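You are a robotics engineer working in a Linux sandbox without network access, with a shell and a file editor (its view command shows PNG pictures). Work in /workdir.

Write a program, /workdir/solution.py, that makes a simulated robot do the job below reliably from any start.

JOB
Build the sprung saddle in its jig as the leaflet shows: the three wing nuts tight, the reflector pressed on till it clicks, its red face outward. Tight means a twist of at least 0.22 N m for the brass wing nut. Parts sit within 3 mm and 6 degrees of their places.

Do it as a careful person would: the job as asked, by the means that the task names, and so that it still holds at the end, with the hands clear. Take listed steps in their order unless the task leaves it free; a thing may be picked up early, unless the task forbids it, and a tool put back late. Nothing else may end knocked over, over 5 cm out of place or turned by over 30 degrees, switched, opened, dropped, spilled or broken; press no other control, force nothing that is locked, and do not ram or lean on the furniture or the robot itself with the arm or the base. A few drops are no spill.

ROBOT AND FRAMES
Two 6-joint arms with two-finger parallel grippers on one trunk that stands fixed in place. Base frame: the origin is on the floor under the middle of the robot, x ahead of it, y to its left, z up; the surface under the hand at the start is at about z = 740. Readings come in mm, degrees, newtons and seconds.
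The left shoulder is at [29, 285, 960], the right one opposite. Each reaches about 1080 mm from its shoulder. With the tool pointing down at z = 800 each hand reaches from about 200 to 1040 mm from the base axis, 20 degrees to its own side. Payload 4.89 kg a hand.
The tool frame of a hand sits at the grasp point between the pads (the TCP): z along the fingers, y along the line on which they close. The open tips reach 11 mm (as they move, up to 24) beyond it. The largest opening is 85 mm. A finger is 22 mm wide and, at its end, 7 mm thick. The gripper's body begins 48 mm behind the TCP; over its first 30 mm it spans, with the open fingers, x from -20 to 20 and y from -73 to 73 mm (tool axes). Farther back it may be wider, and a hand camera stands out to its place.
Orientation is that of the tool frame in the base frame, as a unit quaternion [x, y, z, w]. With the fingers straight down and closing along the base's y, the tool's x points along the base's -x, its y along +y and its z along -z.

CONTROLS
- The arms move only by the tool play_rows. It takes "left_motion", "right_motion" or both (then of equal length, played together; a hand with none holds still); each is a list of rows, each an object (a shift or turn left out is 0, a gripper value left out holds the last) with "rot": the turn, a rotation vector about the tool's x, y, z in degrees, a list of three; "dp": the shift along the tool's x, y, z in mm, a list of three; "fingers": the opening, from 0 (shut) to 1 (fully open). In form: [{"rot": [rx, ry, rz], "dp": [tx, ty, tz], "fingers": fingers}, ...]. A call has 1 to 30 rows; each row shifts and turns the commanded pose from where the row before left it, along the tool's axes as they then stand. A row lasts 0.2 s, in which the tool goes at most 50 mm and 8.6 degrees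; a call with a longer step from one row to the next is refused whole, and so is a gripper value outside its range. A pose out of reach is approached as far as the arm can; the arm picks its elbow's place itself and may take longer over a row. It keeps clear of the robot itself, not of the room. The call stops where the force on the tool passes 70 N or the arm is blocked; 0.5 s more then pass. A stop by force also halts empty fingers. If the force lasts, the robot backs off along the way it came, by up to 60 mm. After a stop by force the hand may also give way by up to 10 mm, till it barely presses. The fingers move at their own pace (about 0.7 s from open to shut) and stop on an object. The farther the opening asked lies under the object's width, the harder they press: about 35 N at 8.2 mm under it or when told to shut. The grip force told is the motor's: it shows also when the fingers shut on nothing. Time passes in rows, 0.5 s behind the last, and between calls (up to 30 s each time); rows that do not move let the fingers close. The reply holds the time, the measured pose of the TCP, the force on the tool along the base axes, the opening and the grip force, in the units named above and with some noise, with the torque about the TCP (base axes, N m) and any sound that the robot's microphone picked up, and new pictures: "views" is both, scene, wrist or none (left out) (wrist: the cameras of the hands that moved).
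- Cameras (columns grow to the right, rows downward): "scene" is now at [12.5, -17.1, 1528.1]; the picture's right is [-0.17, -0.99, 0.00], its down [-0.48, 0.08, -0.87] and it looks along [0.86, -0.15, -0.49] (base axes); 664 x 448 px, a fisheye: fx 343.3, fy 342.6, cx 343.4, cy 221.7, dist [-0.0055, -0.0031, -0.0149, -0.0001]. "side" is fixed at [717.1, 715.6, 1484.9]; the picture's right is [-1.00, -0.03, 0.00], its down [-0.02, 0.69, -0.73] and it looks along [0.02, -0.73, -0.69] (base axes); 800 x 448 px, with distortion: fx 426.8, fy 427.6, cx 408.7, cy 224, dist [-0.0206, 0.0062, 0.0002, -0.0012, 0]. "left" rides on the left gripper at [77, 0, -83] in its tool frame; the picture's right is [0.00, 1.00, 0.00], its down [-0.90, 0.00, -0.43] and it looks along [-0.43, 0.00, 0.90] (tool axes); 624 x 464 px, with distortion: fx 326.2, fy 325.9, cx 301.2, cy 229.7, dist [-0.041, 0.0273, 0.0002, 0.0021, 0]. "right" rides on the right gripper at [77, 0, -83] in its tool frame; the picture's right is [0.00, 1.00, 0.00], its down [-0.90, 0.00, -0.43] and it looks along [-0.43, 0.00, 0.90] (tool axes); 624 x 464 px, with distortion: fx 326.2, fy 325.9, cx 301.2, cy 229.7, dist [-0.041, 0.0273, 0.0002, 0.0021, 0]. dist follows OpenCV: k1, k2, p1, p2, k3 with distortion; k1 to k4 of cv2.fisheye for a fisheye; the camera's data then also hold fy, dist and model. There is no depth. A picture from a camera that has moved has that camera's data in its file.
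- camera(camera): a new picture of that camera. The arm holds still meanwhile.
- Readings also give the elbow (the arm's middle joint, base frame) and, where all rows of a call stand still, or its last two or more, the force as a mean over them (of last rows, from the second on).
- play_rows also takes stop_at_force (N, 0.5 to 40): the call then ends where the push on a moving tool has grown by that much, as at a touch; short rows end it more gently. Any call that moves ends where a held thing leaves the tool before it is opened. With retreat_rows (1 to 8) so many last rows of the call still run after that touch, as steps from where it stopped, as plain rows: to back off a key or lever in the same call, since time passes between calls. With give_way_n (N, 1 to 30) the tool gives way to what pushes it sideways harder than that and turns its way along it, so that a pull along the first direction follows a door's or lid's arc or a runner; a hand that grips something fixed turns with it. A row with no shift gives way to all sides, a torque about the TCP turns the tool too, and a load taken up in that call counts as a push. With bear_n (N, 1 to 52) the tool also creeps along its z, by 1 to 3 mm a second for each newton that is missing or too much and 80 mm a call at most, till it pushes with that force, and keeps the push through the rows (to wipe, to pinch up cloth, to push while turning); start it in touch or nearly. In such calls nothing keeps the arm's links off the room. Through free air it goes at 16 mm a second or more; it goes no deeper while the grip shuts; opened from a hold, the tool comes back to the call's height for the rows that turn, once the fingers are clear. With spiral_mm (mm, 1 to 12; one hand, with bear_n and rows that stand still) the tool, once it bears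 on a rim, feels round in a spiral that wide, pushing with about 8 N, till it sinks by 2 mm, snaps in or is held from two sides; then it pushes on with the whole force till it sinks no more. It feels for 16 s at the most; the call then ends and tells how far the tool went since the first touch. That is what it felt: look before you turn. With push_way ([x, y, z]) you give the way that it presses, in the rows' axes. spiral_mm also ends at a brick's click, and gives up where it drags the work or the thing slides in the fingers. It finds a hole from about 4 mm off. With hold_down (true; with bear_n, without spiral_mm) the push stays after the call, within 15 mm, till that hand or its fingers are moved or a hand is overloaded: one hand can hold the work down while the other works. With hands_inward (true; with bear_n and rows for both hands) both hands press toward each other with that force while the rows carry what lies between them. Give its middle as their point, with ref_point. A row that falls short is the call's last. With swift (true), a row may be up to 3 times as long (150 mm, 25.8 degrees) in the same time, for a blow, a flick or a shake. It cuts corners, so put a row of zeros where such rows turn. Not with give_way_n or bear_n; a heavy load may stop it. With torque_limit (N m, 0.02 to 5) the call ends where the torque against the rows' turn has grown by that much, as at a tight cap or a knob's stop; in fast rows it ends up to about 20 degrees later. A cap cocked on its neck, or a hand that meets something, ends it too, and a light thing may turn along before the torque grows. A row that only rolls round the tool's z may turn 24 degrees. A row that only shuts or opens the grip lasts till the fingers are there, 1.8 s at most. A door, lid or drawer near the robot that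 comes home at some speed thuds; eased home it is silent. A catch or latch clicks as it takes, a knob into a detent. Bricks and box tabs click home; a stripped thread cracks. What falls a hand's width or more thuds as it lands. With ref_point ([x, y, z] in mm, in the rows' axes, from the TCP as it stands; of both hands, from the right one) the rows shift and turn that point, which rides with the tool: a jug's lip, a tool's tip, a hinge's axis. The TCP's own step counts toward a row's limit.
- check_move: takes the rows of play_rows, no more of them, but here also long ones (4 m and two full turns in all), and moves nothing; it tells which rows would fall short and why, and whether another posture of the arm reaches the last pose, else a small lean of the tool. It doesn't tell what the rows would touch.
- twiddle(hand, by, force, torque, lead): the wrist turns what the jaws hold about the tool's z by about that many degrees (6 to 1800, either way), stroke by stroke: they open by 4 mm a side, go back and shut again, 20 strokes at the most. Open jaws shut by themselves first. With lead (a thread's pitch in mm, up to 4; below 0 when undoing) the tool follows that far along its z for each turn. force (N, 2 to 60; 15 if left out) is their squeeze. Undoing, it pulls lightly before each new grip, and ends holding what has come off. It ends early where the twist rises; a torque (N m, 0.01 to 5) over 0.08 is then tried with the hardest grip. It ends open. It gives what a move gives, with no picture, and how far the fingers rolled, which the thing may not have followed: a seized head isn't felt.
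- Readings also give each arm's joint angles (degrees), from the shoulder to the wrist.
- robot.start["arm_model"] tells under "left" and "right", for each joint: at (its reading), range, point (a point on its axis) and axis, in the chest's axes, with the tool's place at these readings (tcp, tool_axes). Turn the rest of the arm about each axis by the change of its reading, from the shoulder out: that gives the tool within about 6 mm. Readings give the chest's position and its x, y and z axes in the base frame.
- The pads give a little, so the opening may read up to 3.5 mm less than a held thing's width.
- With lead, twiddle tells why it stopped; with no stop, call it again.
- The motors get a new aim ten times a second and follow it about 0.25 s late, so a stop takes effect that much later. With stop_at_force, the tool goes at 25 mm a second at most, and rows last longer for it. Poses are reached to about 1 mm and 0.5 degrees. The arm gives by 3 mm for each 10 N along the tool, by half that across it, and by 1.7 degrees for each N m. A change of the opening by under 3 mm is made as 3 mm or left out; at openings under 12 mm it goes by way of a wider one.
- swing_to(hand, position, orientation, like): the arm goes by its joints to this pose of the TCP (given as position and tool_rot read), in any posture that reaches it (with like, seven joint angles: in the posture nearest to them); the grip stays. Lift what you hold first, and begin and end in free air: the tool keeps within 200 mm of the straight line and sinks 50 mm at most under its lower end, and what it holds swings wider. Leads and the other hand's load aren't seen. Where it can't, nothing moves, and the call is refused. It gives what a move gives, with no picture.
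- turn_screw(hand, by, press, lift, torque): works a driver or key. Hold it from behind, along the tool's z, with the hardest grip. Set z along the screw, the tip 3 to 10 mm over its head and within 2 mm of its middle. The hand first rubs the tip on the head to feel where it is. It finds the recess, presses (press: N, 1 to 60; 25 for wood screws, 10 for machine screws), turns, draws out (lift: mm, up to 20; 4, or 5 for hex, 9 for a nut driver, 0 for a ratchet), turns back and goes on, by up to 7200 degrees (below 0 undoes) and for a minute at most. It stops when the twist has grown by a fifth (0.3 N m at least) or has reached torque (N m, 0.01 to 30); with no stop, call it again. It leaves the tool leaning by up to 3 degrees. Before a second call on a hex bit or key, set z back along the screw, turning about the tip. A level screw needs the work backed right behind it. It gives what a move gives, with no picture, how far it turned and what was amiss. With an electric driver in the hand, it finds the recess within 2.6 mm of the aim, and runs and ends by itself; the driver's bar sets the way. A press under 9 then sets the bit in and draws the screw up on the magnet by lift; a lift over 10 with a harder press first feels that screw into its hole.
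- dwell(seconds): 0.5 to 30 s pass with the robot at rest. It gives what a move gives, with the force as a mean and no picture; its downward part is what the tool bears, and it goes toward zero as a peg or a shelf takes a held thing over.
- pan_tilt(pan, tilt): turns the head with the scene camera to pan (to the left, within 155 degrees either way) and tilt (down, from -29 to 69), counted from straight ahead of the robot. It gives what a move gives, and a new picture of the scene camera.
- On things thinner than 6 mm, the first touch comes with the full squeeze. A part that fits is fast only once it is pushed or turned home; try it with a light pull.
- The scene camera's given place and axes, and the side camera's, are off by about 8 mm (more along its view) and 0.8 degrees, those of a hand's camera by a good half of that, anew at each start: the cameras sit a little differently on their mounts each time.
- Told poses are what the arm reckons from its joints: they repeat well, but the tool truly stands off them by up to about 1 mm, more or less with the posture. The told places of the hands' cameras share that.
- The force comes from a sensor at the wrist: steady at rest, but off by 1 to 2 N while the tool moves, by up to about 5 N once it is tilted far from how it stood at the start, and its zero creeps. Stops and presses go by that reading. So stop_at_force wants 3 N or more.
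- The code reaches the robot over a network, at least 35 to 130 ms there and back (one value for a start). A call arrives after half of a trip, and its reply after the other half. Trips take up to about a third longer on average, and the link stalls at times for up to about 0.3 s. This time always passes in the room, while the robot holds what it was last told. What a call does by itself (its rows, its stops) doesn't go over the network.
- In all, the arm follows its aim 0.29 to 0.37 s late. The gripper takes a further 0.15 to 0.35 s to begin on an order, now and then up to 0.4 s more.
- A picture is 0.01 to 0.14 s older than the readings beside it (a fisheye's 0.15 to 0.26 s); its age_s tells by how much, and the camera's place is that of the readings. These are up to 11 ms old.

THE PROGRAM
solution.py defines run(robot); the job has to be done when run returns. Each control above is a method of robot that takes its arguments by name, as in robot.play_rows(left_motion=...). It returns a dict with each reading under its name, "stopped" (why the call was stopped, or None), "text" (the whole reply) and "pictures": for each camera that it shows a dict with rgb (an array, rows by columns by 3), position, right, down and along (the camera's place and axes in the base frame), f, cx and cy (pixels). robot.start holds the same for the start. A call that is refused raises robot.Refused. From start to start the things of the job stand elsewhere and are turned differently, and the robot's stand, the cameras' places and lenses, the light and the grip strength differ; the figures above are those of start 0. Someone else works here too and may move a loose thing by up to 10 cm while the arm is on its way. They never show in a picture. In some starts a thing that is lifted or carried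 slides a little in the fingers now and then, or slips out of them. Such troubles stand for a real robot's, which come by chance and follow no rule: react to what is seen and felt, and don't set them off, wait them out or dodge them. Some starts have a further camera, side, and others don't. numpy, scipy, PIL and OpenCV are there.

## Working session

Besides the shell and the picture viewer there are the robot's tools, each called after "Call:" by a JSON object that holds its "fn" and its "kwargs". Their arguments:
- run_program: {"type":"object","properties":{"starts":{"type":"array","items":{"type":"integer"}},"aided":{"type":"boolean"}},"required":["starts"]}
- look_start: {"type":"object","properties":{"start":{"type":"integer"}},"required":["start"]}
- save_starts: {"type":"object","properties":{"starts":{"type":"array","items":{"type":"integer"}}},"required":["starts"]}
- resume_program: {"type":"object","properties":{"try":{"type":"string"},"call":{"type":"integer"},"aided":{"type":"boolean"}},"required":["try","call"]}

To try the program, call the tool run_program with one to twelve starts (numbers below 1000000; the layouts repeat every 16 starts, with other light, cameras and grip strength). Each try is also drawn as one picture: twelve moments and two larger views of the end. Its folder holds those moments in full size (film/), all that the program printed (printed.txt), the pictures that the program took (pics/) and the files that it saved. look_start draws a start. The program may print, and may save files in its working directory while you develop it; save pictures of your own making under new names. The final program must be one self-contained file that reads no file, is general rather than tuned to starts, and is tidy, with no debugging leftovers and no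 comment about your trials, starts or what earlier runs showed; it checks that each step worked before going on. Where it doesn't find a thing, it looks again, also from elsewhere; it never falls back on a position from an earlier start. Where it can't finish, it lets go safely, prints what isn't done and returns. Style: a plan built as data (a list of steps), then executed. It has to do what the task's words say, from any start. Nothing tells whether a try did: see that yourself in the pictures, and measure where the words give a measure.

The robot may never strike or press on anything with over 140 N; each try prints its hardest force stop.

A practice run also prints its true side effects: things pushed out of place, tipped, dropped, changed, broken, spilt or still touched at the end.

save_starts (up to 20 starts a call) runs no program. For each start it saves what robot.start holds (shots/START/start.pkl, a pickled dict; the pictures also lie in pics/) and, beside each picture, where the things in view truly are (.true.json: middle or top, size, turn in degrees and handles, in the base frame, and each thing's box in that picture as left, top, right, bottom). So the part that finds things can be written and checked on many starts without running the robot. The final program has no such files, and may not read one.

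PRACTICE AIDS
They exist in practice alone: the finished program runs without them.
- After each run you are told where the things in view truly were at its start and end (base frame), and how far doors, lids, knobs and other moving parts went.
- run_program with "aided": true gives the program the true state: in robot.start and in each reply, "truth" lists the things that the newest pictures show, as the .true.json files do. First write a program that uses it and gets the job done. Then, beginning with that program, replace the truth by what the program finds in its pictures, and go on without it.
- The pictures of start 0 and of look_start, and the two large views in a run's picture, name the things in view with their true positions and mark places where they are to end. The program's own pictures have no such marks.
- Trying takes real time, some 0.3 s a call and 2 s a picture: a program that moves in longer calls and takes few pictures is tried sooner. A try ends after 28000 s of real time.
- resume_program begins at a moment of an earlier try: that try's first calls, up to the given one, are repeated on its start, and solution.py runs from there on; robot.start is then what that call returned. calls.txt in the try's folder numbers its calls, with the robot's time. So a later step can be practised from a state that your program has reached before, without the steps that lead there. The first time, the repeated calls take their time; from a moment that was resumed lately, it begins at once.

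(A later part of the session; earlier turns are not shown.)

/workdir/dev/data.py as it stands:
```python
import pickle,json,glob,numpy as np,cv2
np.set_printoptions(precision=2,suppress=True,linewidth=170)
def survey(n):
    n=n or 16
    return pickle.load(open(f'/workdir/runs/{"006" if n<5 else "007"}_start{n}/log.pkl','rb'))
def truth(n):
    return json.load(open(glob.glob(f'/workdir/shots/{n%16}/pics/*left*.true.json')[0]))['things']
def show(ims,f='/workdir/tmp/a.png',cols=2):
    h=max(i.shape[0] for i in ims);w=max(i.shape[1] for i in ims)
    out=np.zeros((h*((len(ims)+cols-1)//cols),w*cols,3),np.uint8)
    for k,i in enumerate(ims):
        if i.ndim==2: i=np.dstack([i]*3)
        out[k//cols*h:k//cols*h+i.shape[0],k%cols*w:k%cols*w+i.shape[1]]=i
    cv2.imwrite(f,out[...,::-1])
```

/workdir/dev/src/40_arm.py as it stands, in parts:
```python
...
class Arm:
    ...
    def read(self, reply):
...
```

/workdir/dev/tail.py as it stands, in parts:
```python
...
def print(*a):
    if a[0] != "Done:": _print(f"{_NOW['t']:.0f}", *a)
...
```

```bash
cd /workdir; cat dev/src/60_work.py
```

```text
# ---------------------------------------------------------------- doing the steps

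TABLE, ATTEMPTS = 740.0, 8
PITCH, TIGHT, WING_ROOM, STROKE_END, PRESS = 1.25, 0.5, 52.0, 15.0, 36.0
HOST_SLACK = {"frame": (1.5, 1.5, 0.5, 0.1, 0.1, 1), "post": (1.5, 1.5, 0.5, 1, 1, 0.1)}
SWEEP = np.array([(560, 420), (560, 110), (720, 260), (850, 110), (850, 420)])
SLANTS = [(0, 0), (25, 50), (-25, -30), (50, 20), (10, 80), (-45, 10), (35, -20), (-10, 40)]  # a sweep's yaw and shift
PECKS = [(0, 0), (0, 0), (1.6, 0), (-1.6, 0), (0, 1.6), (0, -1.6), (3.2, 0), (-3.2, 0)]


def gaze(point, yaw, distance=70.0, lean=10.0):
    """A hand pose whose camera sees the point aslant, ahead of the fingers."""
    return hand_pose(point, yaw, lean) @ shift(distance / 3, 0, -distance)


def stance(arm, point, ahead):
    """The most upright pose in which the arm has the point on its tool's axis, so far ahead of the TCP."""
    poses = [hand_pose(point, heading(point - arm.base), lean) @ shift(z=-ahead) for lean in range(31)]
    return next((pose for pose in poses if arm.strain(raised(pose, 25)) < np.inf), poses[-1])


def slot_evidence(pose, views):
    """By how much the reflector's foot is darker at the slot than beside it, above zero for a slot."""
    inside, beside = (carry(pose, lattice([-0.7, 0, 0.7], ys, [0])) for ys in (range(-5, 6), (-17, -15, -13, 13, 15, 17)))
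    views = [view for view in views if angle(view.eye - pose[:3, 3], -pose[:3, 2]) < 68 and view.shows(beside).all()]
    shades = [[sample(view.rgb, view.project(points)).mean() + 5 for points in (beside, inside)] for view in views]
    return sum(np.log(plain / slot) - 0.15 for plain, slot in shades)


class Fitter:
    def __init__(self, robot):
        self.arms = [Arm(robot, name) for name in ("left", "right")]
        self.bench, self.busy, self.lost, self.slants = None, self.arms[0], None, iter(SLANTS)

    # ---- moving about

    def rest(self, arm):
        pose = hand_pose((440, 540 * arm.side, 1000))
        if apart(arm.aim[:3, 3], pose[:3, 3]) > 10:
            arm.go(*Relief(self.bench).route(arm, pose, arm.width) if self.bench else [pose])

    def travel(self, arm, goal, opening=None, look=False):
        """Brings a hand to a pose over all that is in the way, with the other one at rest."""
        if arm is not self.busy:
            self.rest(self.busy)
            self.busy = arm
        way = Relief(self.bench).route(arm, goal, opening or arm.width) if self.bench else [goal]
        return arm.go(*way, opening=opening, look=look)

    def view_from(self, arm, pose, opening=WIDEST):
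        """A view from this pose, or from the nearest one that is clear and within reach."""
        pose, relief = arm.drawn_in(pose), self.bench and Relief(self.bench)
        while relief and relief.rise(arm, pose, opening) > -15:
            pose = arm.drawn_in(raised(pose, 5))
        return self.travel(arm, pose, opening, look=True)

    # ---- finding things

    def calibrate(self, arm):
        """Finds the shell and where the arm's camera truly sits; returns the shell's pose and the views."""
        views = []
        for x in (590, 700, 500):
            views += [self.view_from(arm, hand_pose((x, arm.side * y, 1000)), opening)
                      for y, opening in ((450, 85), (290, 30), (130, 55))]
            middle = find_red(views, TABLE)[0] if find_mount(arm, views) > 0.2 else None
            if middle is None:
                continue
            close = [self.view_from(arm, hand_pose((*middle + (x, arm.side * y), TABLE + 180), yaw), opening)
                     for x, y, yaw, opening in ((-90, 90, 0, 85), (20, 60, 0, 30), (-20, 20, 60, 55), (-20, -20, -60, 85))]
            views += close
            shell = find_shell(close, TABLE)
            if shell is not None:
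                trim_mount(arm, views, shell)
                shell, share = fit(SHELL, shell, close, (3, 3, 3, 0.05, 0.05, 1))
                if share > 0.45:
                    return shell, views
        raise Trouble("the saddle's shell is not in sight")

    def sweep(self, arm, spots, yaw=0):
        return [self.view_from(arm, hand_pose((x, arm.side * y, 970), yaw * arm.side)) for x, y in spots]

    def survey(self):
        """Finds the jig and the parts, with both hands' cameras brought to agree."""
        views, shells = [], []
        self.rest(self.arms[1])
        for arm in self.arms:
            shell, own = self.calibrate(arm)
            own += self.sweep(arm, ((850, 190), (850, 430), (720, 430)))
            shells.append(shell)
            arm.offset = (shells[0] - shell)[:3, 3]
            for view in own:
                view.hand = shift(*arm.offset) @ view.hand
            arm.pose, arm.aim = (shift(*arm.offset) @ pose for pose in (arm.pose, arm.aim))
            views += own
        self.bench = Bench(shells[0], views)
        self.bench.search(views)

    def look_round(self):
        """Yields sets of views: of where a thing was lost, into the shell, and all over the bench."""
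        if self.lost is not None:
            spot, self.lost = np.r_[self.lost[:2], self.bench.table], None
            arm = min(self.arms, key=lambda arm: apart(arm.base, spot) - 100 * (arm is self.busy))
            yield [self.view_from(arm, gaze(spot + (x, y, 0), yaw, 170, 0))
                   for x, y, yaw in ((-50, 50, -20), (-50, -50, 20), (60, 0, 0))]
        yield [self.view_from(self.busy, gaze(self.bench.shell[:3, 3], yaw, 150, 15)) for yaw in (-65, -20, 20, 65)]
        for yaw, lag in islice(self.slants, 2):
            for arm in sorted(self.arms, key=lambda arm: arm is not self.busy):
                yield self.sweep(arm, SWEEP - lag, yaw)

    def take_stock(self, kind):
        """Looks for the parts that are missing; faint signs count only after all the views. If there is still
        none of this kind, a mistaken thing may be masking it, so all are sought anew."""
        bench, views, rounds = self.bench, [], self.look_round()
        while bench.missing() and (more := next(rounds, None)):
            views += more
            bench.search(views)
        if bench.missing():
            bench.search(views, faint=True)
        if all(thing.kind != kind for thing in bench.things):
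            bench.things, bench.doubted = [], []
            bench.search(views, faint=True)

    def doubt(self, thing):
        """Gives up what is believed of a thing, so that it is sought anew."""
        self.bench.things.remove(thing)
        self.bench.doubted += [thing] * (not thing.moves)
        self.lost = thing.middle

    def inspect(self, pick, thing):
        """Looks closely at a thing on the way to it and betters its pose; tells whether it is still there."""
        arm, bench, hover = pick.arm, self.bench, pick.way[0]
        side = np.copysign(70, (arm.aim - hover)[:3, 3] @ hover[:3, 1])
        aside = pick.hand @ shift(0, side, -20 - np.linalg.norm((hover - pick.hand)[:3, 3]))
        views = [self.view_from(arm, pose, pick.opening) for pose in (aside, hover)]
        cover = bench.solids(thing)
        seen = max(bench.judge(Thing(thing.kind, thing.pose), views, cover, (3, 3, 1, 4, 4, 8)),
                   bench.identify(thing.kind, thing.spot, views, cover), key=lambda seen: seen.gain)
        gone = fit(seen.solid, seen.pose, views[1:], (0.1,) * 6, (1.5,), cover)[1] < 0.12
        if gone or not seen.likely and seen.share < 0.38:
            self.doubt(thing)
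            return False
        if bench.settle(seen, 120 / seen.solid.radius):
            bench.judge(seen, views, cover, (2, 2, 0.1, 0.1, 0.1, 4))
        thing.pose = seen.pose
        if thing.kind == "reflector":
            self.find_slot(arm, thing, views)
        return True

    def find_slot(self, arm, thing, views):
        """A reflector looks the same upside down but for the slot in its foot."""
        poses = [thing.pose, thing.pose @ about(thing.solid.middle, turn(X, 180))]
        for pose in poses if abs(thing.pose[2, 2]) < 0.7 else []:
            gazes = [gaze(pose[:3, 3], heading(pose[:3, 2]) + off) for off in (0, 20, -20, 40, -40)]
            gazes = [pose for pose in gazes if arm.strain(pose) < np.inf]
            views += [self.view_from(arm, pose) for pose in gazes[:1]]
        thing.pose = max(poses, key=lambda pose: slot_evidence(fit(thing.solid, pose, views, (1, 1, 1, 1, 1, 1))[0], views))

    def refit_shell(self, views, cover=()):
        cover = [*cover, *self.bench.assembly()[1:]]
        self.bench.shell = fit(SHELL, self.bench.shell, views, (2, 2, 0.4, 0.05, 0.05, 0.5), cover=cover)[0]

    def sight(self, arm, step):
        """The pose of the step's part if it is seen on its place or stuck above it, else None."""
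        solid, views, yaw = SOLIDS[step.kind], [], np.clip(hand_yaw(arm.aim), -30, 30)
        rises = np.arange(-1, step.entry - step.place[2, 3] + 2, 0.5)
        for off in (0, -np.copysign(50, yaw)):
            views.append(self.view_from(arm, gaze(carry(self.bench.shell @ step.place, solid.middle), yaw + off)))
            self.refit_shell(views, [(solid, self.bench.shell @ step.place)])
            goal, cover, tries = self.bench.shell @ step.place, self.bench.assembly(), []
            for spin in range(0, 180, 10) if step.kind == "nut" else [0]:
                pose = goal @ turn(Z, spin)
                votes = sum(view.echo(*view.contour(solid, pose, 150, cover)[:2], np.outer(rises, Z)) for view in views)
                votes = votes * (1 - 0.01 * np.minimum(rises, 15))
                tries.append((votes.max(), raised(pose, rises[votes.argmax()])))
            pose, share = fit(solid, max(tries, key=lambda t: t[0])[1], views, (0.6, 0.6, 2, 1, 1, 5), cover=cover)
            if share > (0.23 if solid.main_paint == COIL else 0.42):
                return pose
        return None

    # ---- taking and leaving parts

    def choose(self, step):
        """The best move with a part for this step; one that has come to lie on the shell goes first."""
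        self.take_stock(step.kind)
        things = [thing for thing in self.bench.things if thing.kind == step.kind]
        things = [thing for thing in things if self.bench.rim[cells(thing.spot)] < 15] or things
        moves = [move for move in (plan_move(self.arms, self.bench, thing, step) for thing in things) if move.pick]
        if not moves:
            for thing in things:
                for other in [other for other in self.bench.things if apart(other.middle, thing.middle) < other.solid.radius + 40]:
                    self.doubt(other)
            raise Trouble(f"no {step.kind} is {'within reach' if things else 'in sight'}")
        return min(moves, key=lambda move: move.cost)

    def fetch(self, step):
        """Takes a part in a grip that leads to the step's place, by way of the table if need be."""
        for _ in range(8):
            move = self.choose(step)
            arm, thing = move.pick.arm, move.load.thing
            if self.inspect(move.pick, thing):
                move = plan_move([arm], self.bench, thing, step)
                if move.pick:
                    self.take(move.pick, move.load)
                    if move.put:
                        return move
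                    self.set_down(arm)
        raise Trouble(f"no grip on a {step.kind} was found")

    def take(self, pick, load):
        """Feels along the way to the grip and grips; a hand that went in aslant comes out the same way."""
        arm, passed = pick.arm, []
        self.travel(arm, pick.way[0], pick.opening)
        try:
            for pose in [*pick.way[1:], pick.hand]:
                passed.insert(0, arm.aim)
                if arm.feel(pose, 5, 5) > 3:
                    load.thing.balked.append(pick.hand)
                    raise Trouble(f"the fingers met something beside the {load.thing.kind}")
            self.grip(pick, load)
        finally:
            for pose in passed if len(pick.way) > 1 else []:
                arm.feel(pose, 10, 5)

    def grip(self, pick, load):
        arm, thing = pick.arm, load.thing
        with suppress(Trouble):  # a part that turns as the fingers shut may be told as lost
            arm.set_fingers(pick.grip.asked)
        if pick.grip.skew:
            arm.set_fingers(pick.grip.asked)
        if not load.follow(arm):
            self.doubt(thing)
            arm.set_fingers(pick.opening)
            raise Trouble(f"the fingers did not close on the {thing.kind}")
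        load.held = shift(*inverse(arm.pose)[:3] @ pick.hand[:, 3] * (1, 0, 1)) @ load.held
        self.bench.things.remove(thing)
        arm.load = load
        for each in self.arms:
            each.heard = ""

    def refit_load(self, arm, view):
        """Finds how the load sits in the fingers, in which it may have slid and turned, and rubber is squashed."""
        load, solid, cover = arm.load, arm.load.thing.solid, self.bench.solids()
        if solid.main_paint == COIL:  # gleaming coils offer edges everywhere, and tell less than the grip itself
            return
        hand = view.hand @ np.diag([1, arm.width / load.grip.width if load.grip.asked else 1, 1, 1])

        def tried(held, slack):
            def place(x):
                return nudge(x, carry(held, solid.middle)) @ held
            x, share = adjust([(view, solid, lambda x: hand @ place(x))], slack, (7, 5, 3, 2, 1.5, 1.5), cover)
            return share, place(x)
        best = tried(load.held, (2, 1, 0.6, 0.5, 2, 2))
        if best[0] < 0.4:
            slides, tries = lattice(np.arange(-12, 13), [0], np.arange(-12, 13)), []
            for swing, spin in product(range(-48, 49, 4), (-16, -8, 0, 8, 16) if load.thing.kind == "nut" else [0]):
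                held = about(tip_reach(arm.width) * Z - 10 * Z, turn(Y, swing)) @ load.held @ turn(Z, spin)
                votes = view.echo(*view.contour(solid, hand @ held, 150)[:2], slides @ view.hand[:3, :3].T)
                votes *= 1 - 0.008 * np.linalg.norm(slides, axis=1) - 0.002 * abs(swing)
                tries.append((votes.max(), shift(*slides[votes.argmax()]) @ held))
            others = [tried(held, (2, 1, 2, 2, 3, 2)) for _, held in sorted(tries, key=lambda t: -t[0])[:3]]
            best = max([(best[0] + 0.08, best[1]), *others], key=lambda t: t[0])
        load.held = best[1]

    def let_go(self, arm, room=10):
        load, arm.load = arm.load, None
        arm.set_fingers(max(arm.width, load.grip.width if load else 0) + room)
        arm.go(raised(arm.aim, 30))

    def set_down(self, arm):
        """Leaves the load on a free spot of the table, upright if it can."""
        load, bench, relief = arm.load, self.bench, Relief(self.bench)
        thing, spot = load.thing, free_spot(bench, relief, load.thing.solid)
        for look in (True, False):
            put = setting(arm, load, bench, relief, spot)
            if not put:
                raise Trouble(f"there is no way to set the {thing.kind} down")
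            view = self.travel(arm, raised(put.hand, 35), look=look)
            if look:
                self.refit_load(arm, view)
        arm.feel(raised(put.hand, put.spare or -5), 3, 3)
        thing.pose, thing.moves = arm.pose @ load.held, thing.moves + 1
        bench.drop(thing)
        bench.things.append(thing)
        self.let_go(arm, 14)

    # ---- fitting parts

    def line_up(self, arm, step, view):
        """Where the load has to go, as this view shows the shell and the part that takes it."""
        cover = [(arm.load.thing.solid, view.hand @ arm.load.held)]
        self.refit_shell([view], cover)
        if step.host == "shell":
            return self.bench.shell @ step.place
        place = dict(self.bench.built)[step.host]
        cover += [(solid, pose) for solid, pose in self.bench.assembly() if solid is not SOLIDS[step.host]]
        host = fit(SOLIDS[step.host], self.bench.shell @ place, [view], HOST_SLACK[step.host], (8, 6, 4, 3, 2, 1.5), cover)[0]
        return host @ inverse(place) @ step.place

    def insert(self, move, step):
        """Brings the load over its place, lowers it by sight and touch, and lets it go there."""
        arm, load, put = move.pick.arm, move.load, move.put
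        relief, goal = Relief(self.bench), self.bench.shell @ step.place
        entry, top = (height - step.place[2, 3] for height in (step.entry, max(step.entry, STUD_TOP)))

        def hand(height):
            return goal @ shift(z=height) @ turn(Z, put.spin) @ inverse(load.held)
        for peck in PECKS:
            view = self.travel(arm, arm.drawn_in(viewing_pose(hand(top))), look=True)
            self.refit_load(arm, view)
            goal = shift(*view.hand[:2, :2] @ peck) @ self.line_up(arm, step, view)
            spare, (stretch, roll) = relief.spare(arm, hand(0), load.grip.width, 10), arm.posture(hand(top + 6))
            askew = lean_of(hand(0)) > load.grip.most_lean + 8
            if askew or spare > step.fall + 8 or stretch > STRETCH + 5 or abs(roll) > ROLL + 5:
                put = fitting(arm, load, step, self.bench.shell, relief)
                if not put:
                    raise Trouble(f"the {step.kind} sits askew in the fingers")
                continue
            arm.go(hand(top + 6))
            height = self.lower(arm, hand(spare or -4), goal, min(spare + 10, entry - 2.5))
            entered = height < entry + 1.5 and self.catch_thread(arm) if step.finish == "screw" else height < entry - 2.5
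            if entered:
                return self.let_go(arm)
            if height > entry - 1:
                load.held = shift(*np.clip(entry - height, -6, 6) * arm.pose[2, :3]) @ load.held
            if arm.feel(hand(top + 6), 10, 5) > 3:
                raise Trouble(f"the {step.kind} is caught")
        raise Trouble(f"the {step.kind} does not go on")

    @staticmethod
    def lower(arm, hand, goal, enough):
        """Lowers the load by light touches till it is low enough or sinks no more; returns its height over the goal."""
        before, height = np.inf, 1000.0
        while enough <= height < before - 0.7:
            arm.feel(hand, 4, 4)
            before, height = height, (inverse(goal) @ arm.pose @ arm.load.held)[2, 3]
        return height

    @staticmethod
    def catch_thread(arm):
        """Gives the nut its first turn under a light push; tells whether it then stands a light pull."""
        held, count = arm.load.held, 14
        arm.play([row(held @ turn(Z, -FIRST_TWIST / count) @ inverse(held))] * count, bear_n=4, push_way=(-held[:3, 2]).tolist())
        low = arm.pose
        arm.feel(raised(low, 6), 7, 1.5)
        caught = arm.pose[2, 3] < low[2, 3] + 3
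        if caught:
            arm.go(low)
        return caught

    def screw(self, arm, step, pose):
        """Runs the nut down in half turns and tightens it."""
        x, y, seat = (self.bench.shell @ step.place)[:3, 3]

        def hand(foot, roll):
            upright = stance(arm, np.array([x, y, max(foot, seat + 0.8) + 6]), tip_reach(19) - 3)
            return upright @ turn(Z, roll - arm.posture(upright)[1])
        foot = pose[2, 3]
        roll = wrap(heading(hand(foot, 0)[:3, :3].T @ pose[:3, 0]) - STROKE_END + 90, 180) + STROKE_END - 90
        self.travel(arm, raised(hand(foot, roll), 25), WING_ROOM)
        if arm.feel(hand(foot, roll), 5, 5) > 3:
            raise Trouble("the fingers met something beside the nut")
        idle = arm.torque[2]
        arm.set_fingers(0)
        for _ in range(30):
            if not 16 < arm.width < 40:
                raise Trouble("the fingers did not close on the nut")
            if arm.play(rolls(STROKE_END - roll, 21, PITCH), torque_limit=0.15):
                for _ in range(14):
                    arm.play(rolls(8, 5) + [STILL] * 2, torque_limit=1.5)
                    if arm.torque[2] - idle > TIGHT:
                        return self.let_go(arm, 32)
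            reached = arm.posture(arm.aim)[1]
            foot -= PITCH * (reached - roll) / 360
            roll = reached - 180 * ((reached + ROLL + 2) // 180)
            arm.play([fingers(WING_ROOM)] + arm.rows([hand(foot, reached)], 48) + rolls(roll - reached, 23) + [STILL, fingers(0)])
        raise Trouble("the nut does not get tight")

    def click(self, arm, step, pose):
        """Presses the reflector home with the shut fingers."""
        hand = stance(arm, carry(pose, SOLIDS["reflector"].high[2] * Z), tip_reach(0))
        self.travel(arm, raised(hand, 20), 0.01)
        if not 2 < arm.feel(raised(hand, -6), 4, 3) < 10:
            raise Trouble("the fingers did not meet the reflector's top")
        idle = arm.force[2] - 2
        while not any("snap" in each.heard for each in self.arms):
            if arm.force[2] - idle > PRESS or arm.aim[2, 3] < hand[2, 3] - 25:
                raise Trouble("the reflector does not click")
            arm.play(arm.rows([raised(arm.aim, -2)], 48) + [STILL] * 2)
        arm.go(raised(hand, 30))

    def secure(self, step):
        """Looks whether the step's part is on its place and makes it fast; tells whether it is home."""
        goal = self.bench.shell @ step.place
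        arm = self.busy if step.finish == "release" else min(self.arms, key=lambda arm: (
            round(lean_of(stance(arm, goal[:3, 3] + 6 * Z, 22)) / 3), arm is not self.busy))
        pose = self.sight(arm, step)
        if pose is not None and (step.finish == "screw" or step.finish == "click" and pose[2, 3] < goal[2, 3] + 8):
            getattr(self, step.finish)(arm, step, pose)
            pose = self.sight(arm, step)
        if pose is not None and pose[2, 3] > goal[2, 3] + 3:
            if step.finish == "screw":
                raise Trouble("the nut is not all the way down")
            self.bench.things.append(Thing(step.kind, pose))
            return False
        return pose is not None

    def recover(self, trouble):
        """Leaves what the busy hand holds in a safe place and brings the hand clear."""
        print("Trouble:", trouble)
        arm = self.busy
        with suppress(Trouble):
            if arm.load and arm.load.follow(arm) and not arm.feel(raised(arm.pose, 25), 8, 4):
                return self.set_down(arm)
        self.lost = arm.pose[:3, 3]
        with suppress(Trouble):
            self.let_go(arm, 20)

    @contextmanager
    def recovering(self):
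        try:
            yield
        except Trouble as trouble:
            self.recover(trouble)

    def perform(self, step):
        """Carries out a step, over again where it fails, till its part is seen to be home."""
        placed, self.slants = False, iter(SLANTS)
        for _ in range(ATTEMPTS):
            if not placed:
                with self.recovering():
                    self.insert(self.fetch(step), step)
            placed = True
            with self.recovering():
                placed = self.secure(step)
                if placed:
                    return self.bench.built.append((step.kind, step.place))
        raise Trouble(f"{ATTEMPTS} attempts failed")


def run(robot):
    fitter, to_do = Fitter(robot), list(PLAN)
    try:
        fitter.survey()
        while to_do:
            fitter.perform(to_do[0])
            print("Done:", to_do.pop(0).name)
    except Trouble as trouble:
        print(f"Stopped ({trouble}). Not done:", "; ".join(step.name for step in to_do))
    with fitter.recovering():
        fitter.rest(fitter.busy)
```

```bash
cd /workdir; cat dev/tail.py dev/mk.py dev/sumry.py dev/ed.py; ls runs | tail -8; ls runs/029_start58
```

```text
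# ---- development only
import pickle, sys, zlib, base64, traceback, time as _time
np.set_printoptions(precision=2, suppress=True, linewidth=200)
_LOG, _SNAP, _TR, _NOW = [], [], [], {"t": 0, "n": 0, "truth": None}
cv2.setNumThreads(1)
_TRF = open("trace.txt", "w", buffering=1)
def _t(*a): _TRF.write(f"{_NOW['t']:6.1f} c{_NOW['n']:<4d}" + " ".join(str(round(x, 2)) if isinstance(x, float) else str(x) for x in a) + "\n")
def _dump():
    for l in _LOG:
        a = l.pop("a", None)
        if a: l["mount"] = a.mount; l["pose"] = shift(*a.offset - l.pop("offset")) @ l["pose"]
    pickle.dump(dict(views=_LOG, snaps=_SNAP), open("log.pkl", "wb"))
import resource
_T0 = _time.time()
def _use(): return "cpu %.0f real %.0f mem %.0f" % (_time.process_time(), _time.time() - _T0, resource.getrusage(0).ru_maxrss / 1e3)
def _wrap(owner, name, before=None, after=None):
    get = (lambda: owner[name]) if isinstance(owner, dict) else (lambda: getattr(owner, name))
    f = get()
    def g(*a, **k):
        if before: before(*a, **k)
        r = f(*a, **k)
        if after: after(r, *a, **k)
        return r
    if isinstance(owner, dict): owner[name] = g
    else: setattr(owner, name, staticmethod(g) if isinstance(owner.__dict__[name], staticmethod) else g)
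def _read(r, a, reply):
    if reply["time_s"] != _NOW["t"]: _NOW["n"] += 1
    _NOW["t"] = reply["time_s"]
    if reply.get("pictures"): _NOW["truth"] = reply.get("truth")
    if _time.time() - _T0 > 5400 or len(_LOG) > (330 if _DROPS else 220): raise SystemError("development limit")
    if reply.get("heard"): _t("   HEARD", reply["heard"])
    if reply["stopped"] and "grew" not in reply["stopped"] and "as much as was asked" not in reply["stopped"]: _t("   STOP", reply["stopped"][:130])
_wrap(Arm, "read", after=_read)
def _view(r, v, arm, pic):
    st = [f.name for f in traceback.extract_stack() if hasattr(Fitter, f.name) and f.name not in ("travel", "view_from", "__init__")]
    v.k = len(_LOG); b = _NOW.get("F") and _NOW["F"].bench
    _LOG.append(dict(tag=(st or ["-"])[-1], arm=arm.name, pic={k: x for k, x in pic.items() if k != "rgb"}, a=arm, offset=arm.offset, pose=v.hand, width=v.width, t=_NOW["t"], truth=_NOW["truth"],
                     load=arm.load and (arm.load.thing.kind, arm.load.held), shell=b and b.shell, built=b and len(b.built),
                     things=b and [(t.kind, t.pose) for t in b.things]))
_wrap(View, "__init__", after=_view)
def _adj(r, sights, *a, **k):
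    st = [f.name for f in traceback.extract_stack()]
    who = [n for n in st if hasattr(Fitter, n) or n in ("identify", "search", "find_shell")][-1]
    if who not in ("identify", "search", "find_shell", "__init__"): _t("     fit", who, "v%d" % sights[-1][0].k, r[0], float(r[1]))
_wrap(globals(), "adjust", after=_adj)
def _d(t): return f"{t.kind} {t.middle.round(1)} tilt {angle(t.pose[:3,2],Z):.0f}"
def _mv(m): return "none" if not m.pick else f"{m.pick.arm.name} {_d(m.load.thing)} cost {m.cost:.0f} direct {bool(m.put)} lean {lean_of(m.pick.hand):.0f} yaw {hand_yaw(m.pick.hand):.0f} open {m.pick.opening:.0f}"
def _tru(kind, p):
    T = _NOW["truth"]; T = T.get("things", T) if isinstance(T, dict) else T
    c = [np.array(t["centre"]) for t in T or [] if kind in t["name"] and "centre" in t]
    return (p - min(c, key=lambda q: np.linalg.norm(q - p))).round(1) if c else ""
_wrap(Fitter, "choose", after=lambda r, *a: _t("  choose", _mv(r)))
_wrap(Fitter, "inspect", after=lambda r, s, p, t: _t("  inspect", r, _d(t), _tru(t.kind, t.middle)))
_wrap(Fitter, "take", before=lambda s, p, l: _t("  grip", _mv(Move(p.cost, p, l, None)), "TIGHT" * (len(p.way) > 1)))
_wrap(Fitter, "grip", after=lambda r, s, p, l: _t("   gripped", p.arm.width, p.arm.squeeze, p.arm.force, (p.arm.pose - p.hand)[:3, 3]))
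_wrap(Fitter, "refit_load", after=lambda r, s, a, v: _t("   held", a.width, a.squeeze, _tru(a.load.thing.kind, carry(v.hand @ a.load.held, a.load.thing.solid.middle))))
_wrap(Fitter, "sight", after=lambda r, s, a, st: _t("  sight", None if r is None else (r - s.bench.shell @ st.place)[:3, 3]))
_wrap(Fitter, "set_down", before=lambda s, a: _t("  set_down"))
_wrap(Fitter, "recover", before=lambda s, tr: _t("  TROUBLE", tr))
_wrap(Fitter, "take_stock", before=lambda s, k: s.bench.missing() and _t("  MISSING", dict(s.bench.missing())))
_wrap(Bench, "search", after=lambda r, b, v, **k: _t("  search", len(v), k, "left", dict(b.missing()), [_d(t) + " %.2f %.0f" % (t.share, t.gain) for t in b.things[-1:]]))
_wrap(Arm, "feel", after=lambda r, a, g, *x: _t("    feel short", float(r), "F", a.force, "w", a.width, "lean %.0f" % lean_of(g), "at", a.pose[:3, 3].round(1)))
_wrap(Arm, "play", after=lambda r, a, rows, **o: ("torque_limit" in o or "bear_n" in o) and _t("    twist", r, a.pose[:3, 3].round(1), "F", a.force, "M", a.torque, "w", a.width, "j", a.reply[a.name + "_joint angles"][6]))
_wrap(globals(), "slot_evidence", after=lambda r, p, v: _t("    slot", float(r), p[:3, 2]))
def _snap(s, step):
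    b = s.bench; _t("==", step.name, _use())
    _SNAP.append(dict(n=_NOW["n"], t=_NOW["t"], arms=[(a.mount, a.offset, a.aim) for a in s.arms], busy=s.arms.index(s.busy), shell=b.shell, jig=b.jig,
                      clutter=zlib.compress(np.uint16(b.clutter).tobytes()), built=len(b.built), things=[(t.kind, t.pose, t.moves) for t in b.things]))
    _dump()
_wrap(Fitter, "perform", before=_snap)
_wrap(Fitter, "__init__", after=lambda r, s, robot: _NOW.update(F=s))
def _bench(S):
    G = globals(); keep = G["fit"], G["from_above"]
    G["fit"], G["from_above"] = (lambda *a: (S["jig"],)), (lambda *a: np.zeros((*CELLS, 9)))
    b = Bench(S["shell"], []); G["fit"], G["from_above"] = keep
    b.clutter = np.frombuffer(zlib.decompress(S["clutter"]), np.uint16).reshape(CELLS).astype(float)
    b.zone &= b.clutter == 0; b.fixtures = np.maximum(b.fixtures, np.float32(b.table + b.clutter))
    b.built = [(s.kind, s.place) for s in PLAN[:S["built"]]]
    for k, p, m in S["things"]: b.things.append(Thing(k, p)); b.things[-1].moves = m
    return b
if _RESUME:
    _S = pickle.loads(base64.b64decode(_RESUME))
    def _survey(s):
        s.bench = _bench(_S); s.busy = s.arms[_S["busy"]]; _NOW["n"] = _S["n"]
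        for a, (m, o, aim) in zip(s.arms, _S["arms"]): a.mount, a.offset = m, o; a.read(a.reply); a.aim = aim if np.abs(aim - a.pose).max() < 3 else a.pose
        s.busy = min(s.arms, key=lambda a: abs(a.pose[1, 3]))
    Fitter.survey = _survey
if _DROPS:
    _go, _perform = Arm.go, Fitter.perform
    def _dgo(a, *goals, **k):
        if a.load and _NOW.get("drop") and "insert" in [f.name for f in traceback.extract_stack()]:
            _NOW["drop"] = False; rows = a.rows(goals, 24); n = min(len(rows) - 1, int(_NOW["rng"].integers(4, 20)))
            rows = rows[:n + 1]; rows[max(0, n - 2)] = {**fingers(a.width + 14), **rows[max(0, n - 2)]}
            _t("  FORCED DROP", a.load.thing.kind, n)
            a.play(rows + [STILL] * 2)
        return _go(a, *goals, **k)
    def _dperform(s, step):
        rng = _NOW.setdefault("rng", np.random.default_rng(int(abs(s.bench.shell[0, 3]) * 1e4)))
        _NOW["drop"] = rng.random() < _DROPS * (1.8 if step.kind in ("buffer", "nut", "collar", "reflector") else 0.7)
        try: _perform(s, step)
        except Trouble:
            _print("FAILED", step.name); _t("FAILED", step.name)
            if len(s.bench.built) < 9: raise
            for t in s.bench.things:
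                if t.kind == step.kind and apart(t.middle, s.bench.shell[:3, 3]) < 150: s.bench.things.remove(t); break
            s.bench.built.append((step.kind, step.place))
    Arm.go, Fitter.perform, ATTEMPTS = _dgo, _dperform, 5
    def _noscrew(s, arm, step, pose): pass
    _secure = Fitter.secure
    Fitter.secure = lambda s, step: s.sight(s.busy, step) is not None if step.finish == "screw" else _secure(s, step)
    PLAN = [s._replace(place=s.place @ shift(z=9)) if s.finish == "screw" else s for s in PLAN]
_run, _print = run, print
def print(*a):
    if a[0] != "Done:": _print(f"{_NOW['t']:.0f}", *a)
def run(robot):
    global PLAN
    whole = PLAN
    if _RESUME:
        _mk = _bench(_S); globals()["_bench"] = lambda S: _mk
    PLAN = whole[_S["built"] if _RESUME else 0:_UPTO]
    try: _run(robot)
    except Exception: _print(traceback.format_exc()[-1200:]); _t(traceback.format_exc())
    finally:
        _dump()
        _print("end", _NOW["t"], "built", _NOW["F"].bench and len(_NOW["F"].bench.built), "pictures", len(_LOG), _use())
# mk.py [upto] [run step]: builds solution.py with the development tail
import sys,glob,pickle,base64,os
upto=int(sys.argv[1]) if len(sys.argv)>1 else 18;res=None
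if len(sys.argv)>2:
    S=[s for s in pickle.load(open(glob.glob(f'/workdir/runs/{sys.argv[2]}*/log.pkl')[0],'rb'))['snaps'] if s['built']==int(sys.argv[3])][0]
    res=base64.b64encode(pickle.dumps(S)).decode();print('resume at call',S['n'],'t',S['t'])
src=''.join(open(f).read() for f in sorted(glob.glob('/workdir/dev/src/*.py')))
open('/workdir/solution.py','w').write(src+f'\n_RESUME, _UPTO, _DROPS = {res!r}, {upto}, {os.environ.get("DROPS",0)}\n'+open('/workdir/dev/tail.py').read())
# sumry.py prefix: a short account of each run's trace
import sys,glob,re
for d in sorted(glob.glob(f'/workdir/runs/{sys.argv[1]}*')):
    try: L=open(d+'/trace.txt').read().split('\n')
    except OSError: continue
    print('===',d.split('/')[-1],open(d+'/printed.txt').read().strip().split('\n')[-1][:150])
    tw=None;out=[];T=[];low=[];step=''
    for l in L:
        if ' == ' in l: step=l.split('== ')[1].split(' cpu')[0]
        if 'twist' in l: tw=l
        if ' sight ' in l and 'fit' not in l and tw: T.append(re.search(r'M \[(.*?)\]',tw).group(1).split()[-1]);tw=None
        if re.search('TIGHT|TROUBLE|search|MISSING|FORCED|FAILED|inspect False|set_down|Traceback|Error',l): out.append(f'{l[:12]} [{step}] '+re.sub(r"\['.*?', '",'[',l[12:].strip())[:110])
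        m=re.search(r'fit (\w+) (v\d+) .*\] ([\d.]+)$',l)
        if m and float(m.group(3))<0.33 and m.group(1) in('refit_load','sight','line_up','refit_shell'): low.append(f'{m.group(1)}:{m.group(2)}:{m.group(3)}({step.split()[0]})')
    print('  torques',T[1::2] if len(T)==6 else T,'snap',sum('HEARD snap' in l for l in L),'low',' '.join(x for x in low if 'sight' not in x));[print('  ',o) for o in out[:60]]
import glob
def sub(a,b,f=None):
    fs=[x for x in sorted(glob.glob('/workdir/dev/src/*.py'))+['/workdir/dev/tail.py'] if a in open(x).read() and (not f or f in x)]
    assert len(fs)==1 and open(fs[0]).read().count(a)==1,(fs,a)
    s=open(fs[0]).read();open(fs[0],'w').write(s.replace(a,b))
028_start57
028_start58
029_start57
029_start58
029_start59
029_start60
029_start61
029_start63
calls.txt
film
film.png
log.pkl
pics
printed.txt
solution.py
trace.txt
```

```bash
cd /workdir; cat tmp/v6.py; cat dev/lib.py; awk 'length>120 {print FILENAME": "FNR": "length}' dev/src/*.py; cat > dev/unused.py <<'E'
import ast,re,sys
src=open(sys.argv[1]).read();t=ast.parse(src)
names=set()
for n in ast.walk(t):
    if isinstance(n,(ast.FunctionDef,ast.ClassDef)): names.add(n.name)
    if isinstance(n,ast.Name) and isinstance(n.ctx,ast.Store): names.add(n.id)
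    if isinstance(n,ast.Attribute) and isinstance(n.ctx,ast.Store): names.add(n.attr)
    if isinstance(n,ast.alias): names.add(n.asname or n.name)
    if isinstance(n,ast.arg): names.add(n.arg)
used={n.id for n in ast.walk(t) if isinstance(n,ast.Name) and isinstance(n.ctx,ast.Load)}|{n.attr for n in ast.walk(t) if isinstance(n,ast.Attribute) and isinstance(n.ctx,ast.Load)}
print('unused',sorted(names-used))
import builtins
print('undefined',sorted({n.id for n in ast.walk(t) if isinstance(n,ast.Name)}-names-set(dir(builtins))))
for f in ast.walk(t):
    if isinstance(f,ast.FunctionDef):
        st={n.id for n in ast.walk(f) if isinstance(n,ast.Name) and isinstance(n.ctx,ast.Store)}|{a.arg for a in f.args.args}
        ld={n.id for n in ast.walk(f) if isinstance(n,ast.Name) and isinstance(n.ctx,ast.Load)}
        if st-ld-{'_'}: print(f.name,st-ld-{'_'})
E
cat dev/src/*.py > tmp/final.py; python dev/unused.py tmp/final.py
```

```text
exec(open('/workdir/dev/dry.py').read().split("if __name__")[0])
np.set_printoptions(precision=1,suppress=True,linewidth=200)
def d(t): return f"{t.kind} {t.middle.round()} tilt {angle(t.pose[:3,2],Z):.0f} {t.pose[:3,2]} s {t.share:.2f} g {t.gain:.0f} c {t.colour:.2f} e {t.exposure:.1f}"
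R=Run('028_start58');B=R.bench(84);f=B.best_pose
def g(*a):
    t=f(*a);print('      ',d(t));return t
B.best_pose=g
for ks in ([82,83],[84,85,86]):
    V=[R[j] for j in ks];t=B.identify('cup',np.array((579,50,759.)),V,B.solids());print(ks,d(t))
above=from_above(V,B.paints,B.floor+8,B.assembly());print(B.spots('cup',above,9))
for ks in ([79,80],[80]):
    V=[R[j] for j in ks];t=B.identify('cup',np.array((579,50,759.)),V,B.solids());print(ks,d(t))
    print(d(B.judge(Thing('cup',shift(573,45,739.5)),V,B.solids(),(3,3,1,4,4,8))))
B.best_pose=f;B.search([R[j] for j in (84,85,86)]);print(d(B.things[-1]))
t=B.things[-1];arms=setup(10)[1];carry_out(arms,B,t,PLAN[7],True)
print('--');B=R.bench(84);f2=B.identify
def g2(kind,spot,*a):
    t=f2(kind,spot,*a);print(spot,d(t),t.likely);return t
B.identify=g2;B.search([R[j] for j in (84,85,86)])
import sys,glob,time;sys.path.insert(0,'/workdir/dev')
from data import *
for _f in sorted(glob.glob('/workdir/dev/src/*.py')): exec(compile(open(_f).read(),_f,'exec'))
class FA:
    def __init__(s,name): s.name=name;s.mount=NOMINAL_MOUNT;s.side=1 if name=='left' else -1
def camrot(p):
    C=np.c_[p['right'],p['down'],p['along']];U,_,V=np.linalg.svd(C);return U@V@NOMINAL_MOUNT[:3,:3].T
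def views_of(L,arms=None):
    arms=arms or {n:FA(n) for n in('left','right')};out=[]
    for l in L:
        a=arms[l['arm']];a.pose=l['pose'].copy();a.width=l['width'];a.pose[:3,:3]=camrot(l['pic']);out.append(View(a,l['pic']))
    return out,arms
def overlay(v,items,box=None,g=0.7,size=300,pts=None):
    im=(255*(v.rgb/255)**g).astype(np.uint8)
    U=np.concatenate([v.project(v.contour(S,T,1000)[0]) for S,T in items]+([v.project(pts)] if pts is not None else []))
    if box is None:
        if not len(U): return np.zeros((size,size,3),np.uint8)
        c=(U.min(0)+U.max(0))/2;h=(U.max(0)-U.min(0)).max()/2+10;s=size/(2*h);wh=(size,size)
    elif box=='all': c=np.array([312,312]);h=312;s=1;wh=(624,464)
    else: c=np.array(box[:2]);h=box[2];s=size/(2*h);wh=(size,size)
    A=np.array([[s,0,-s*(c[0]-h)],[0,s,-s*(c[1]-h)]],float)
    im=cv2.warpAffine(im,A,wh,flags=cv2.INTER_CUBIC)
    for u in U@A[:,:2].T+A[:,2]: cv2.circle(im,(int(u[0]*16),int(u[1]*16)),10,(0,255,0),-1,cv2.LINE_AA,4)
    return im
def mount6(m):
    return np.r_[m[:3,3]-NOMINAL_MOUNT[:3,3],rotvec(m@inverse(NOMINAL_MOUNT))]
def rect(v,o,u,w,ur,vr,s=4,g=0.7,grid=10):
    o,u,w=map(np.array,(o,u,w))
    U,W=np.meshgrid(np.arange(ur[0]*s,ur[1]*s)/s,np.arange(vr[1]*s,vr[0]*s,-1)/s)
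    uv=v.project(o+U[...,None]*u+W[...,None]*w).astype(np.float32)
    im=cv2.remap(v.rgb,uv,None,cv2.INTER_CUBIC);im=(255*(im/255)**g).astype(np.uint8);ov=im.copy()
    if not grid: return im
    xs=range(int(np.ceil(ur[0]/grid))*grid,ur[1],grid);ys=range(int(np.ceil(vr[0]/grid))*grid,vr[1],grid)
    for a in xs: cv2.line(ov,(int((a-ur[0])*s),0),(int((a-ur[0])*s),im.shape[0]),(0,255,255),1)
    for a in ys: cv2.line(ov,(0,int((vr[1]-a)*s)),(im.shape[1],int((vr[1]-a)*s)),(0,255,255),1)
    im=cv2.addWeighted(im,0.75,ov,0.25,0)
    for a in xs: cv2.putText(im,str(a),(int((a-ur[0])*s),10),0,0.35,(0,0,255))
    for a in ys: cv2.putText(im,str(a),(0,int((vr[1]-a)*s)),0,0.35,(0,0,255))
    return im
KIND={'rubber spring seat':'seat','coil spring':'spring','spring cup':'cup','cream rubber buffer':'buffer','brass nose spacer':'spacer','black saddle frame':'frame','seat post':'post','red post collar':'collar','brass wing nut':'nut'}
def load(n):
    V,A=views_of(survey(n));M=pickle.load(open('/workdir/dev/mounts.pkl','rb'))
    for a in A.values(): a.mount=M[n%16,a.name]
    return V,A
def tpose(t):
    S=SOLIDS[KIND[t['name']]];return shift(*t['centre'])@turn(Z,t['yaw'])@shift(*-S.middle)
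def logviews(f,tags=None):
    out=[]
    for l in pickle.load(open(f,'rb')):
        if tags and l['tag'] not in tags: continue
        v=views_of([l])[0][0];v.arm.mount=l['mount'];v.l=l;out.append(v)
    return out
def fitdims(make,x0,groups,free=None,Rs=(5,3,2,1.5,1.5),prior=0.05,slack=(3,3,.3,.3,.3,3)):
    """groups: [views,pose]; make(**x)->Solid"""
    from scipy.spatial import cKDTree
    x=dict(x0);free=free or list(x0)
    for R in Rs:
        S=make(**x);E=S.edges;D=[];key=lambda E:np.c_[E[:,0],E[:,1]*3,E[:,2]*3,E[:,3]*3];tree=cKDTree(E[:,0])
        for k in free:
            E2=make(**{**x,k:x[k]+0.02}).edges;d=(E2[cKDTree(key(E2)).query(key(E))[1],0]-E[:,0])/0.02;d[np.linalg.norm(d,axis=1)>4]=0;D.append(d)
        A=[];B=[];W=[];G=len(groups)
        for gi,g in enumerate(groups):
            T=g[1]
            for v in g[0]:
                P,Wy,o=v.contour(S,T,3000)
                if not len(P): continue
                i=tree.query(carry(inverse(T),P))[1];off,pull,w=v.match(P,Wy,R);J=np.zeros((len(P),6*G));J[:,6*gi:6*gi+6]=np.c_[pull,np.radians(np.cross(P-T[:3,3],pull))]
                A.append(np.c_[np.array([np.sum((d[i]@T[:3,:3].T)*pull,1) for d in D]).T,J]);B.append(off);W.append(w*(.4+.6*o))
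        A,B,W=map(np.concatenate,(A,B,W));dx=np.zeros(A.shape[1]);pr=np.diag(np.r_[[prior]*len(free),np.tile(1/np.square(slack),G)])
        for _ in range(6):
            w=W/(1+((B-A@dx)/(R/3))**2);dx=np.linalg.solve(A.T@(A*w[:,None])+pr,A.T@(B*w))
        for k,d in zip(free,dx): x[k]+=d
        for gi,g in enumerate(groups): g[1]=nudge(dx[len(free)+6*gi:][:6],g[1][:3,3])@g[1]
    print({k:round(float(v),2) for k,v in x.items()},'med',np.median(np.abs(B[W>0.3])).round(2),(W>0.3).mean().round(2))
    return x
class Run:
    def __init__(s,name):
        s.dir=sorted(glob.glob(f"/workdir/runs/{name}*"),key=len)[0];s.L=pickle.load(open(s.dir+'/log.pkl','rb'));s.views=s.L['views']
        s.files=sorted((f for f in glob.glob(s.dir+'/pics/*.png') if ('left' in f or 'right' in f)),key=lambda f:int(f.split('/')[-1].split('_')[0]))
        pos=[json.load(open(f[:-4]+'.json'))['position'] for f in s.files];out=[];i=len(pos)-1
        for l in s.views[::-1]:
            while np.abs(np.array(pos[i])-l['pic']['position']).max()>0.06: i-=1
            out.append(s.files[i]);i-=1
        s.files=out[::-1]
    def __getitem__(s,k):
        l=s.views[k];a=FA(l['arm']);a.pose=l['pose'];a.width=l['width'];a.mount=l['mount'];assert l['arm'] in s.files[k]
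        v=View(a,{**l['pic'],'rgb':cv2.imread(s.files[k])[...,::-1].copy()});v.l=l;v.k=k;return v
    def bench(s,k):
        import zlib
        S=s.L['snaps'][0];G=globals();keep=G['fit'],G['from_above']
        G['fit'],G['from_above']=(lambda *a:(S['jig'],)),(lambda *a:np.zeros((*CELLS,9)))
        l=s.views[k];b=Bench(l['shell'],[]);G['fit'],G['from_above']=keep
        b.clutter=np.frombuffer(zlib.decompress(S['clutter']),np.uint16).reshape(CELLS).astype(float)
        b.zone&=b.clutter==0;b.fixtures=np.maximum(b.fixtures,np.float32(b.table+b.clutter))
        b.built=[(x.kind,x.place) for x in PLAN[:l['built']]];b.things=[Thing(*t) for t in l['things']];return b
def held_fit(v,slack=(2,1,.6,.5,2,2)):
    k,held=v.l['load'];S=SOLIDS[k];pl=lambda x:nudge(x,carry(held,S.middle))@held
    x,s=adjust([(v,S,lambda x:v.hand@pl(x))],slack,(7,5,3,2,1.5,1.5));return S,v.hand@pl(x),x,s
dev/src/10_geometry.py: 220: 123
dev/src/20_shapes.py: 38: 121
dev/src/20_shapes.py: 60: 124
dev/src/30_views.py: 60: 122
dev/src/30_views.py: 70: 121
dev/src/30_views.py: 102: 125
dev/src/40_arm.py: 86: 125
dev/src/50_bench.py: 179: 124
dev/src/50_bench.py: 206: 131
dev/src/50_bench.py: 215: 123
dev/src/50_bench.py: 237: 123
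dev/src/50_bench.py: 239: 131
dev/src/50_bench.py: 243: 129
dev/src/50_bench.py: 246: 122
dev/src/50_bench.py: 287: 131
dev/src/50_bench.py: 288: 127
dev/src/55_plans.py: 14: 129
dev/src/55_plans.py: 16: 121
dev/src/55_plans.py: 68: 126
dev/src/55_plans.py: 92: 128
dev/src/55_plans.py: 112: 128
dev/src/55_plans.py: 162: 130
dev/src/55_plans.py: 163: 131
dev/src/55_plans.py: 179: 123
dev/src/60_work.py: 26: 122
dev/src/60_work.py: 71: 123
dev/src/60_work.py: 158: 124
dev/src/60_work.py: 192: 131
dev/src/60_work.py: 298: 126
dev/src/60_work.py: 322: 121
dev/src/60_work.py: 344: 129
dev/src/60_work.py: 377: 130
unused ['SLOT', '_', '__init__', 'click', 'run', 'screw']
undefined ['refusal']
let_go {'self'}
click {'step'}
```

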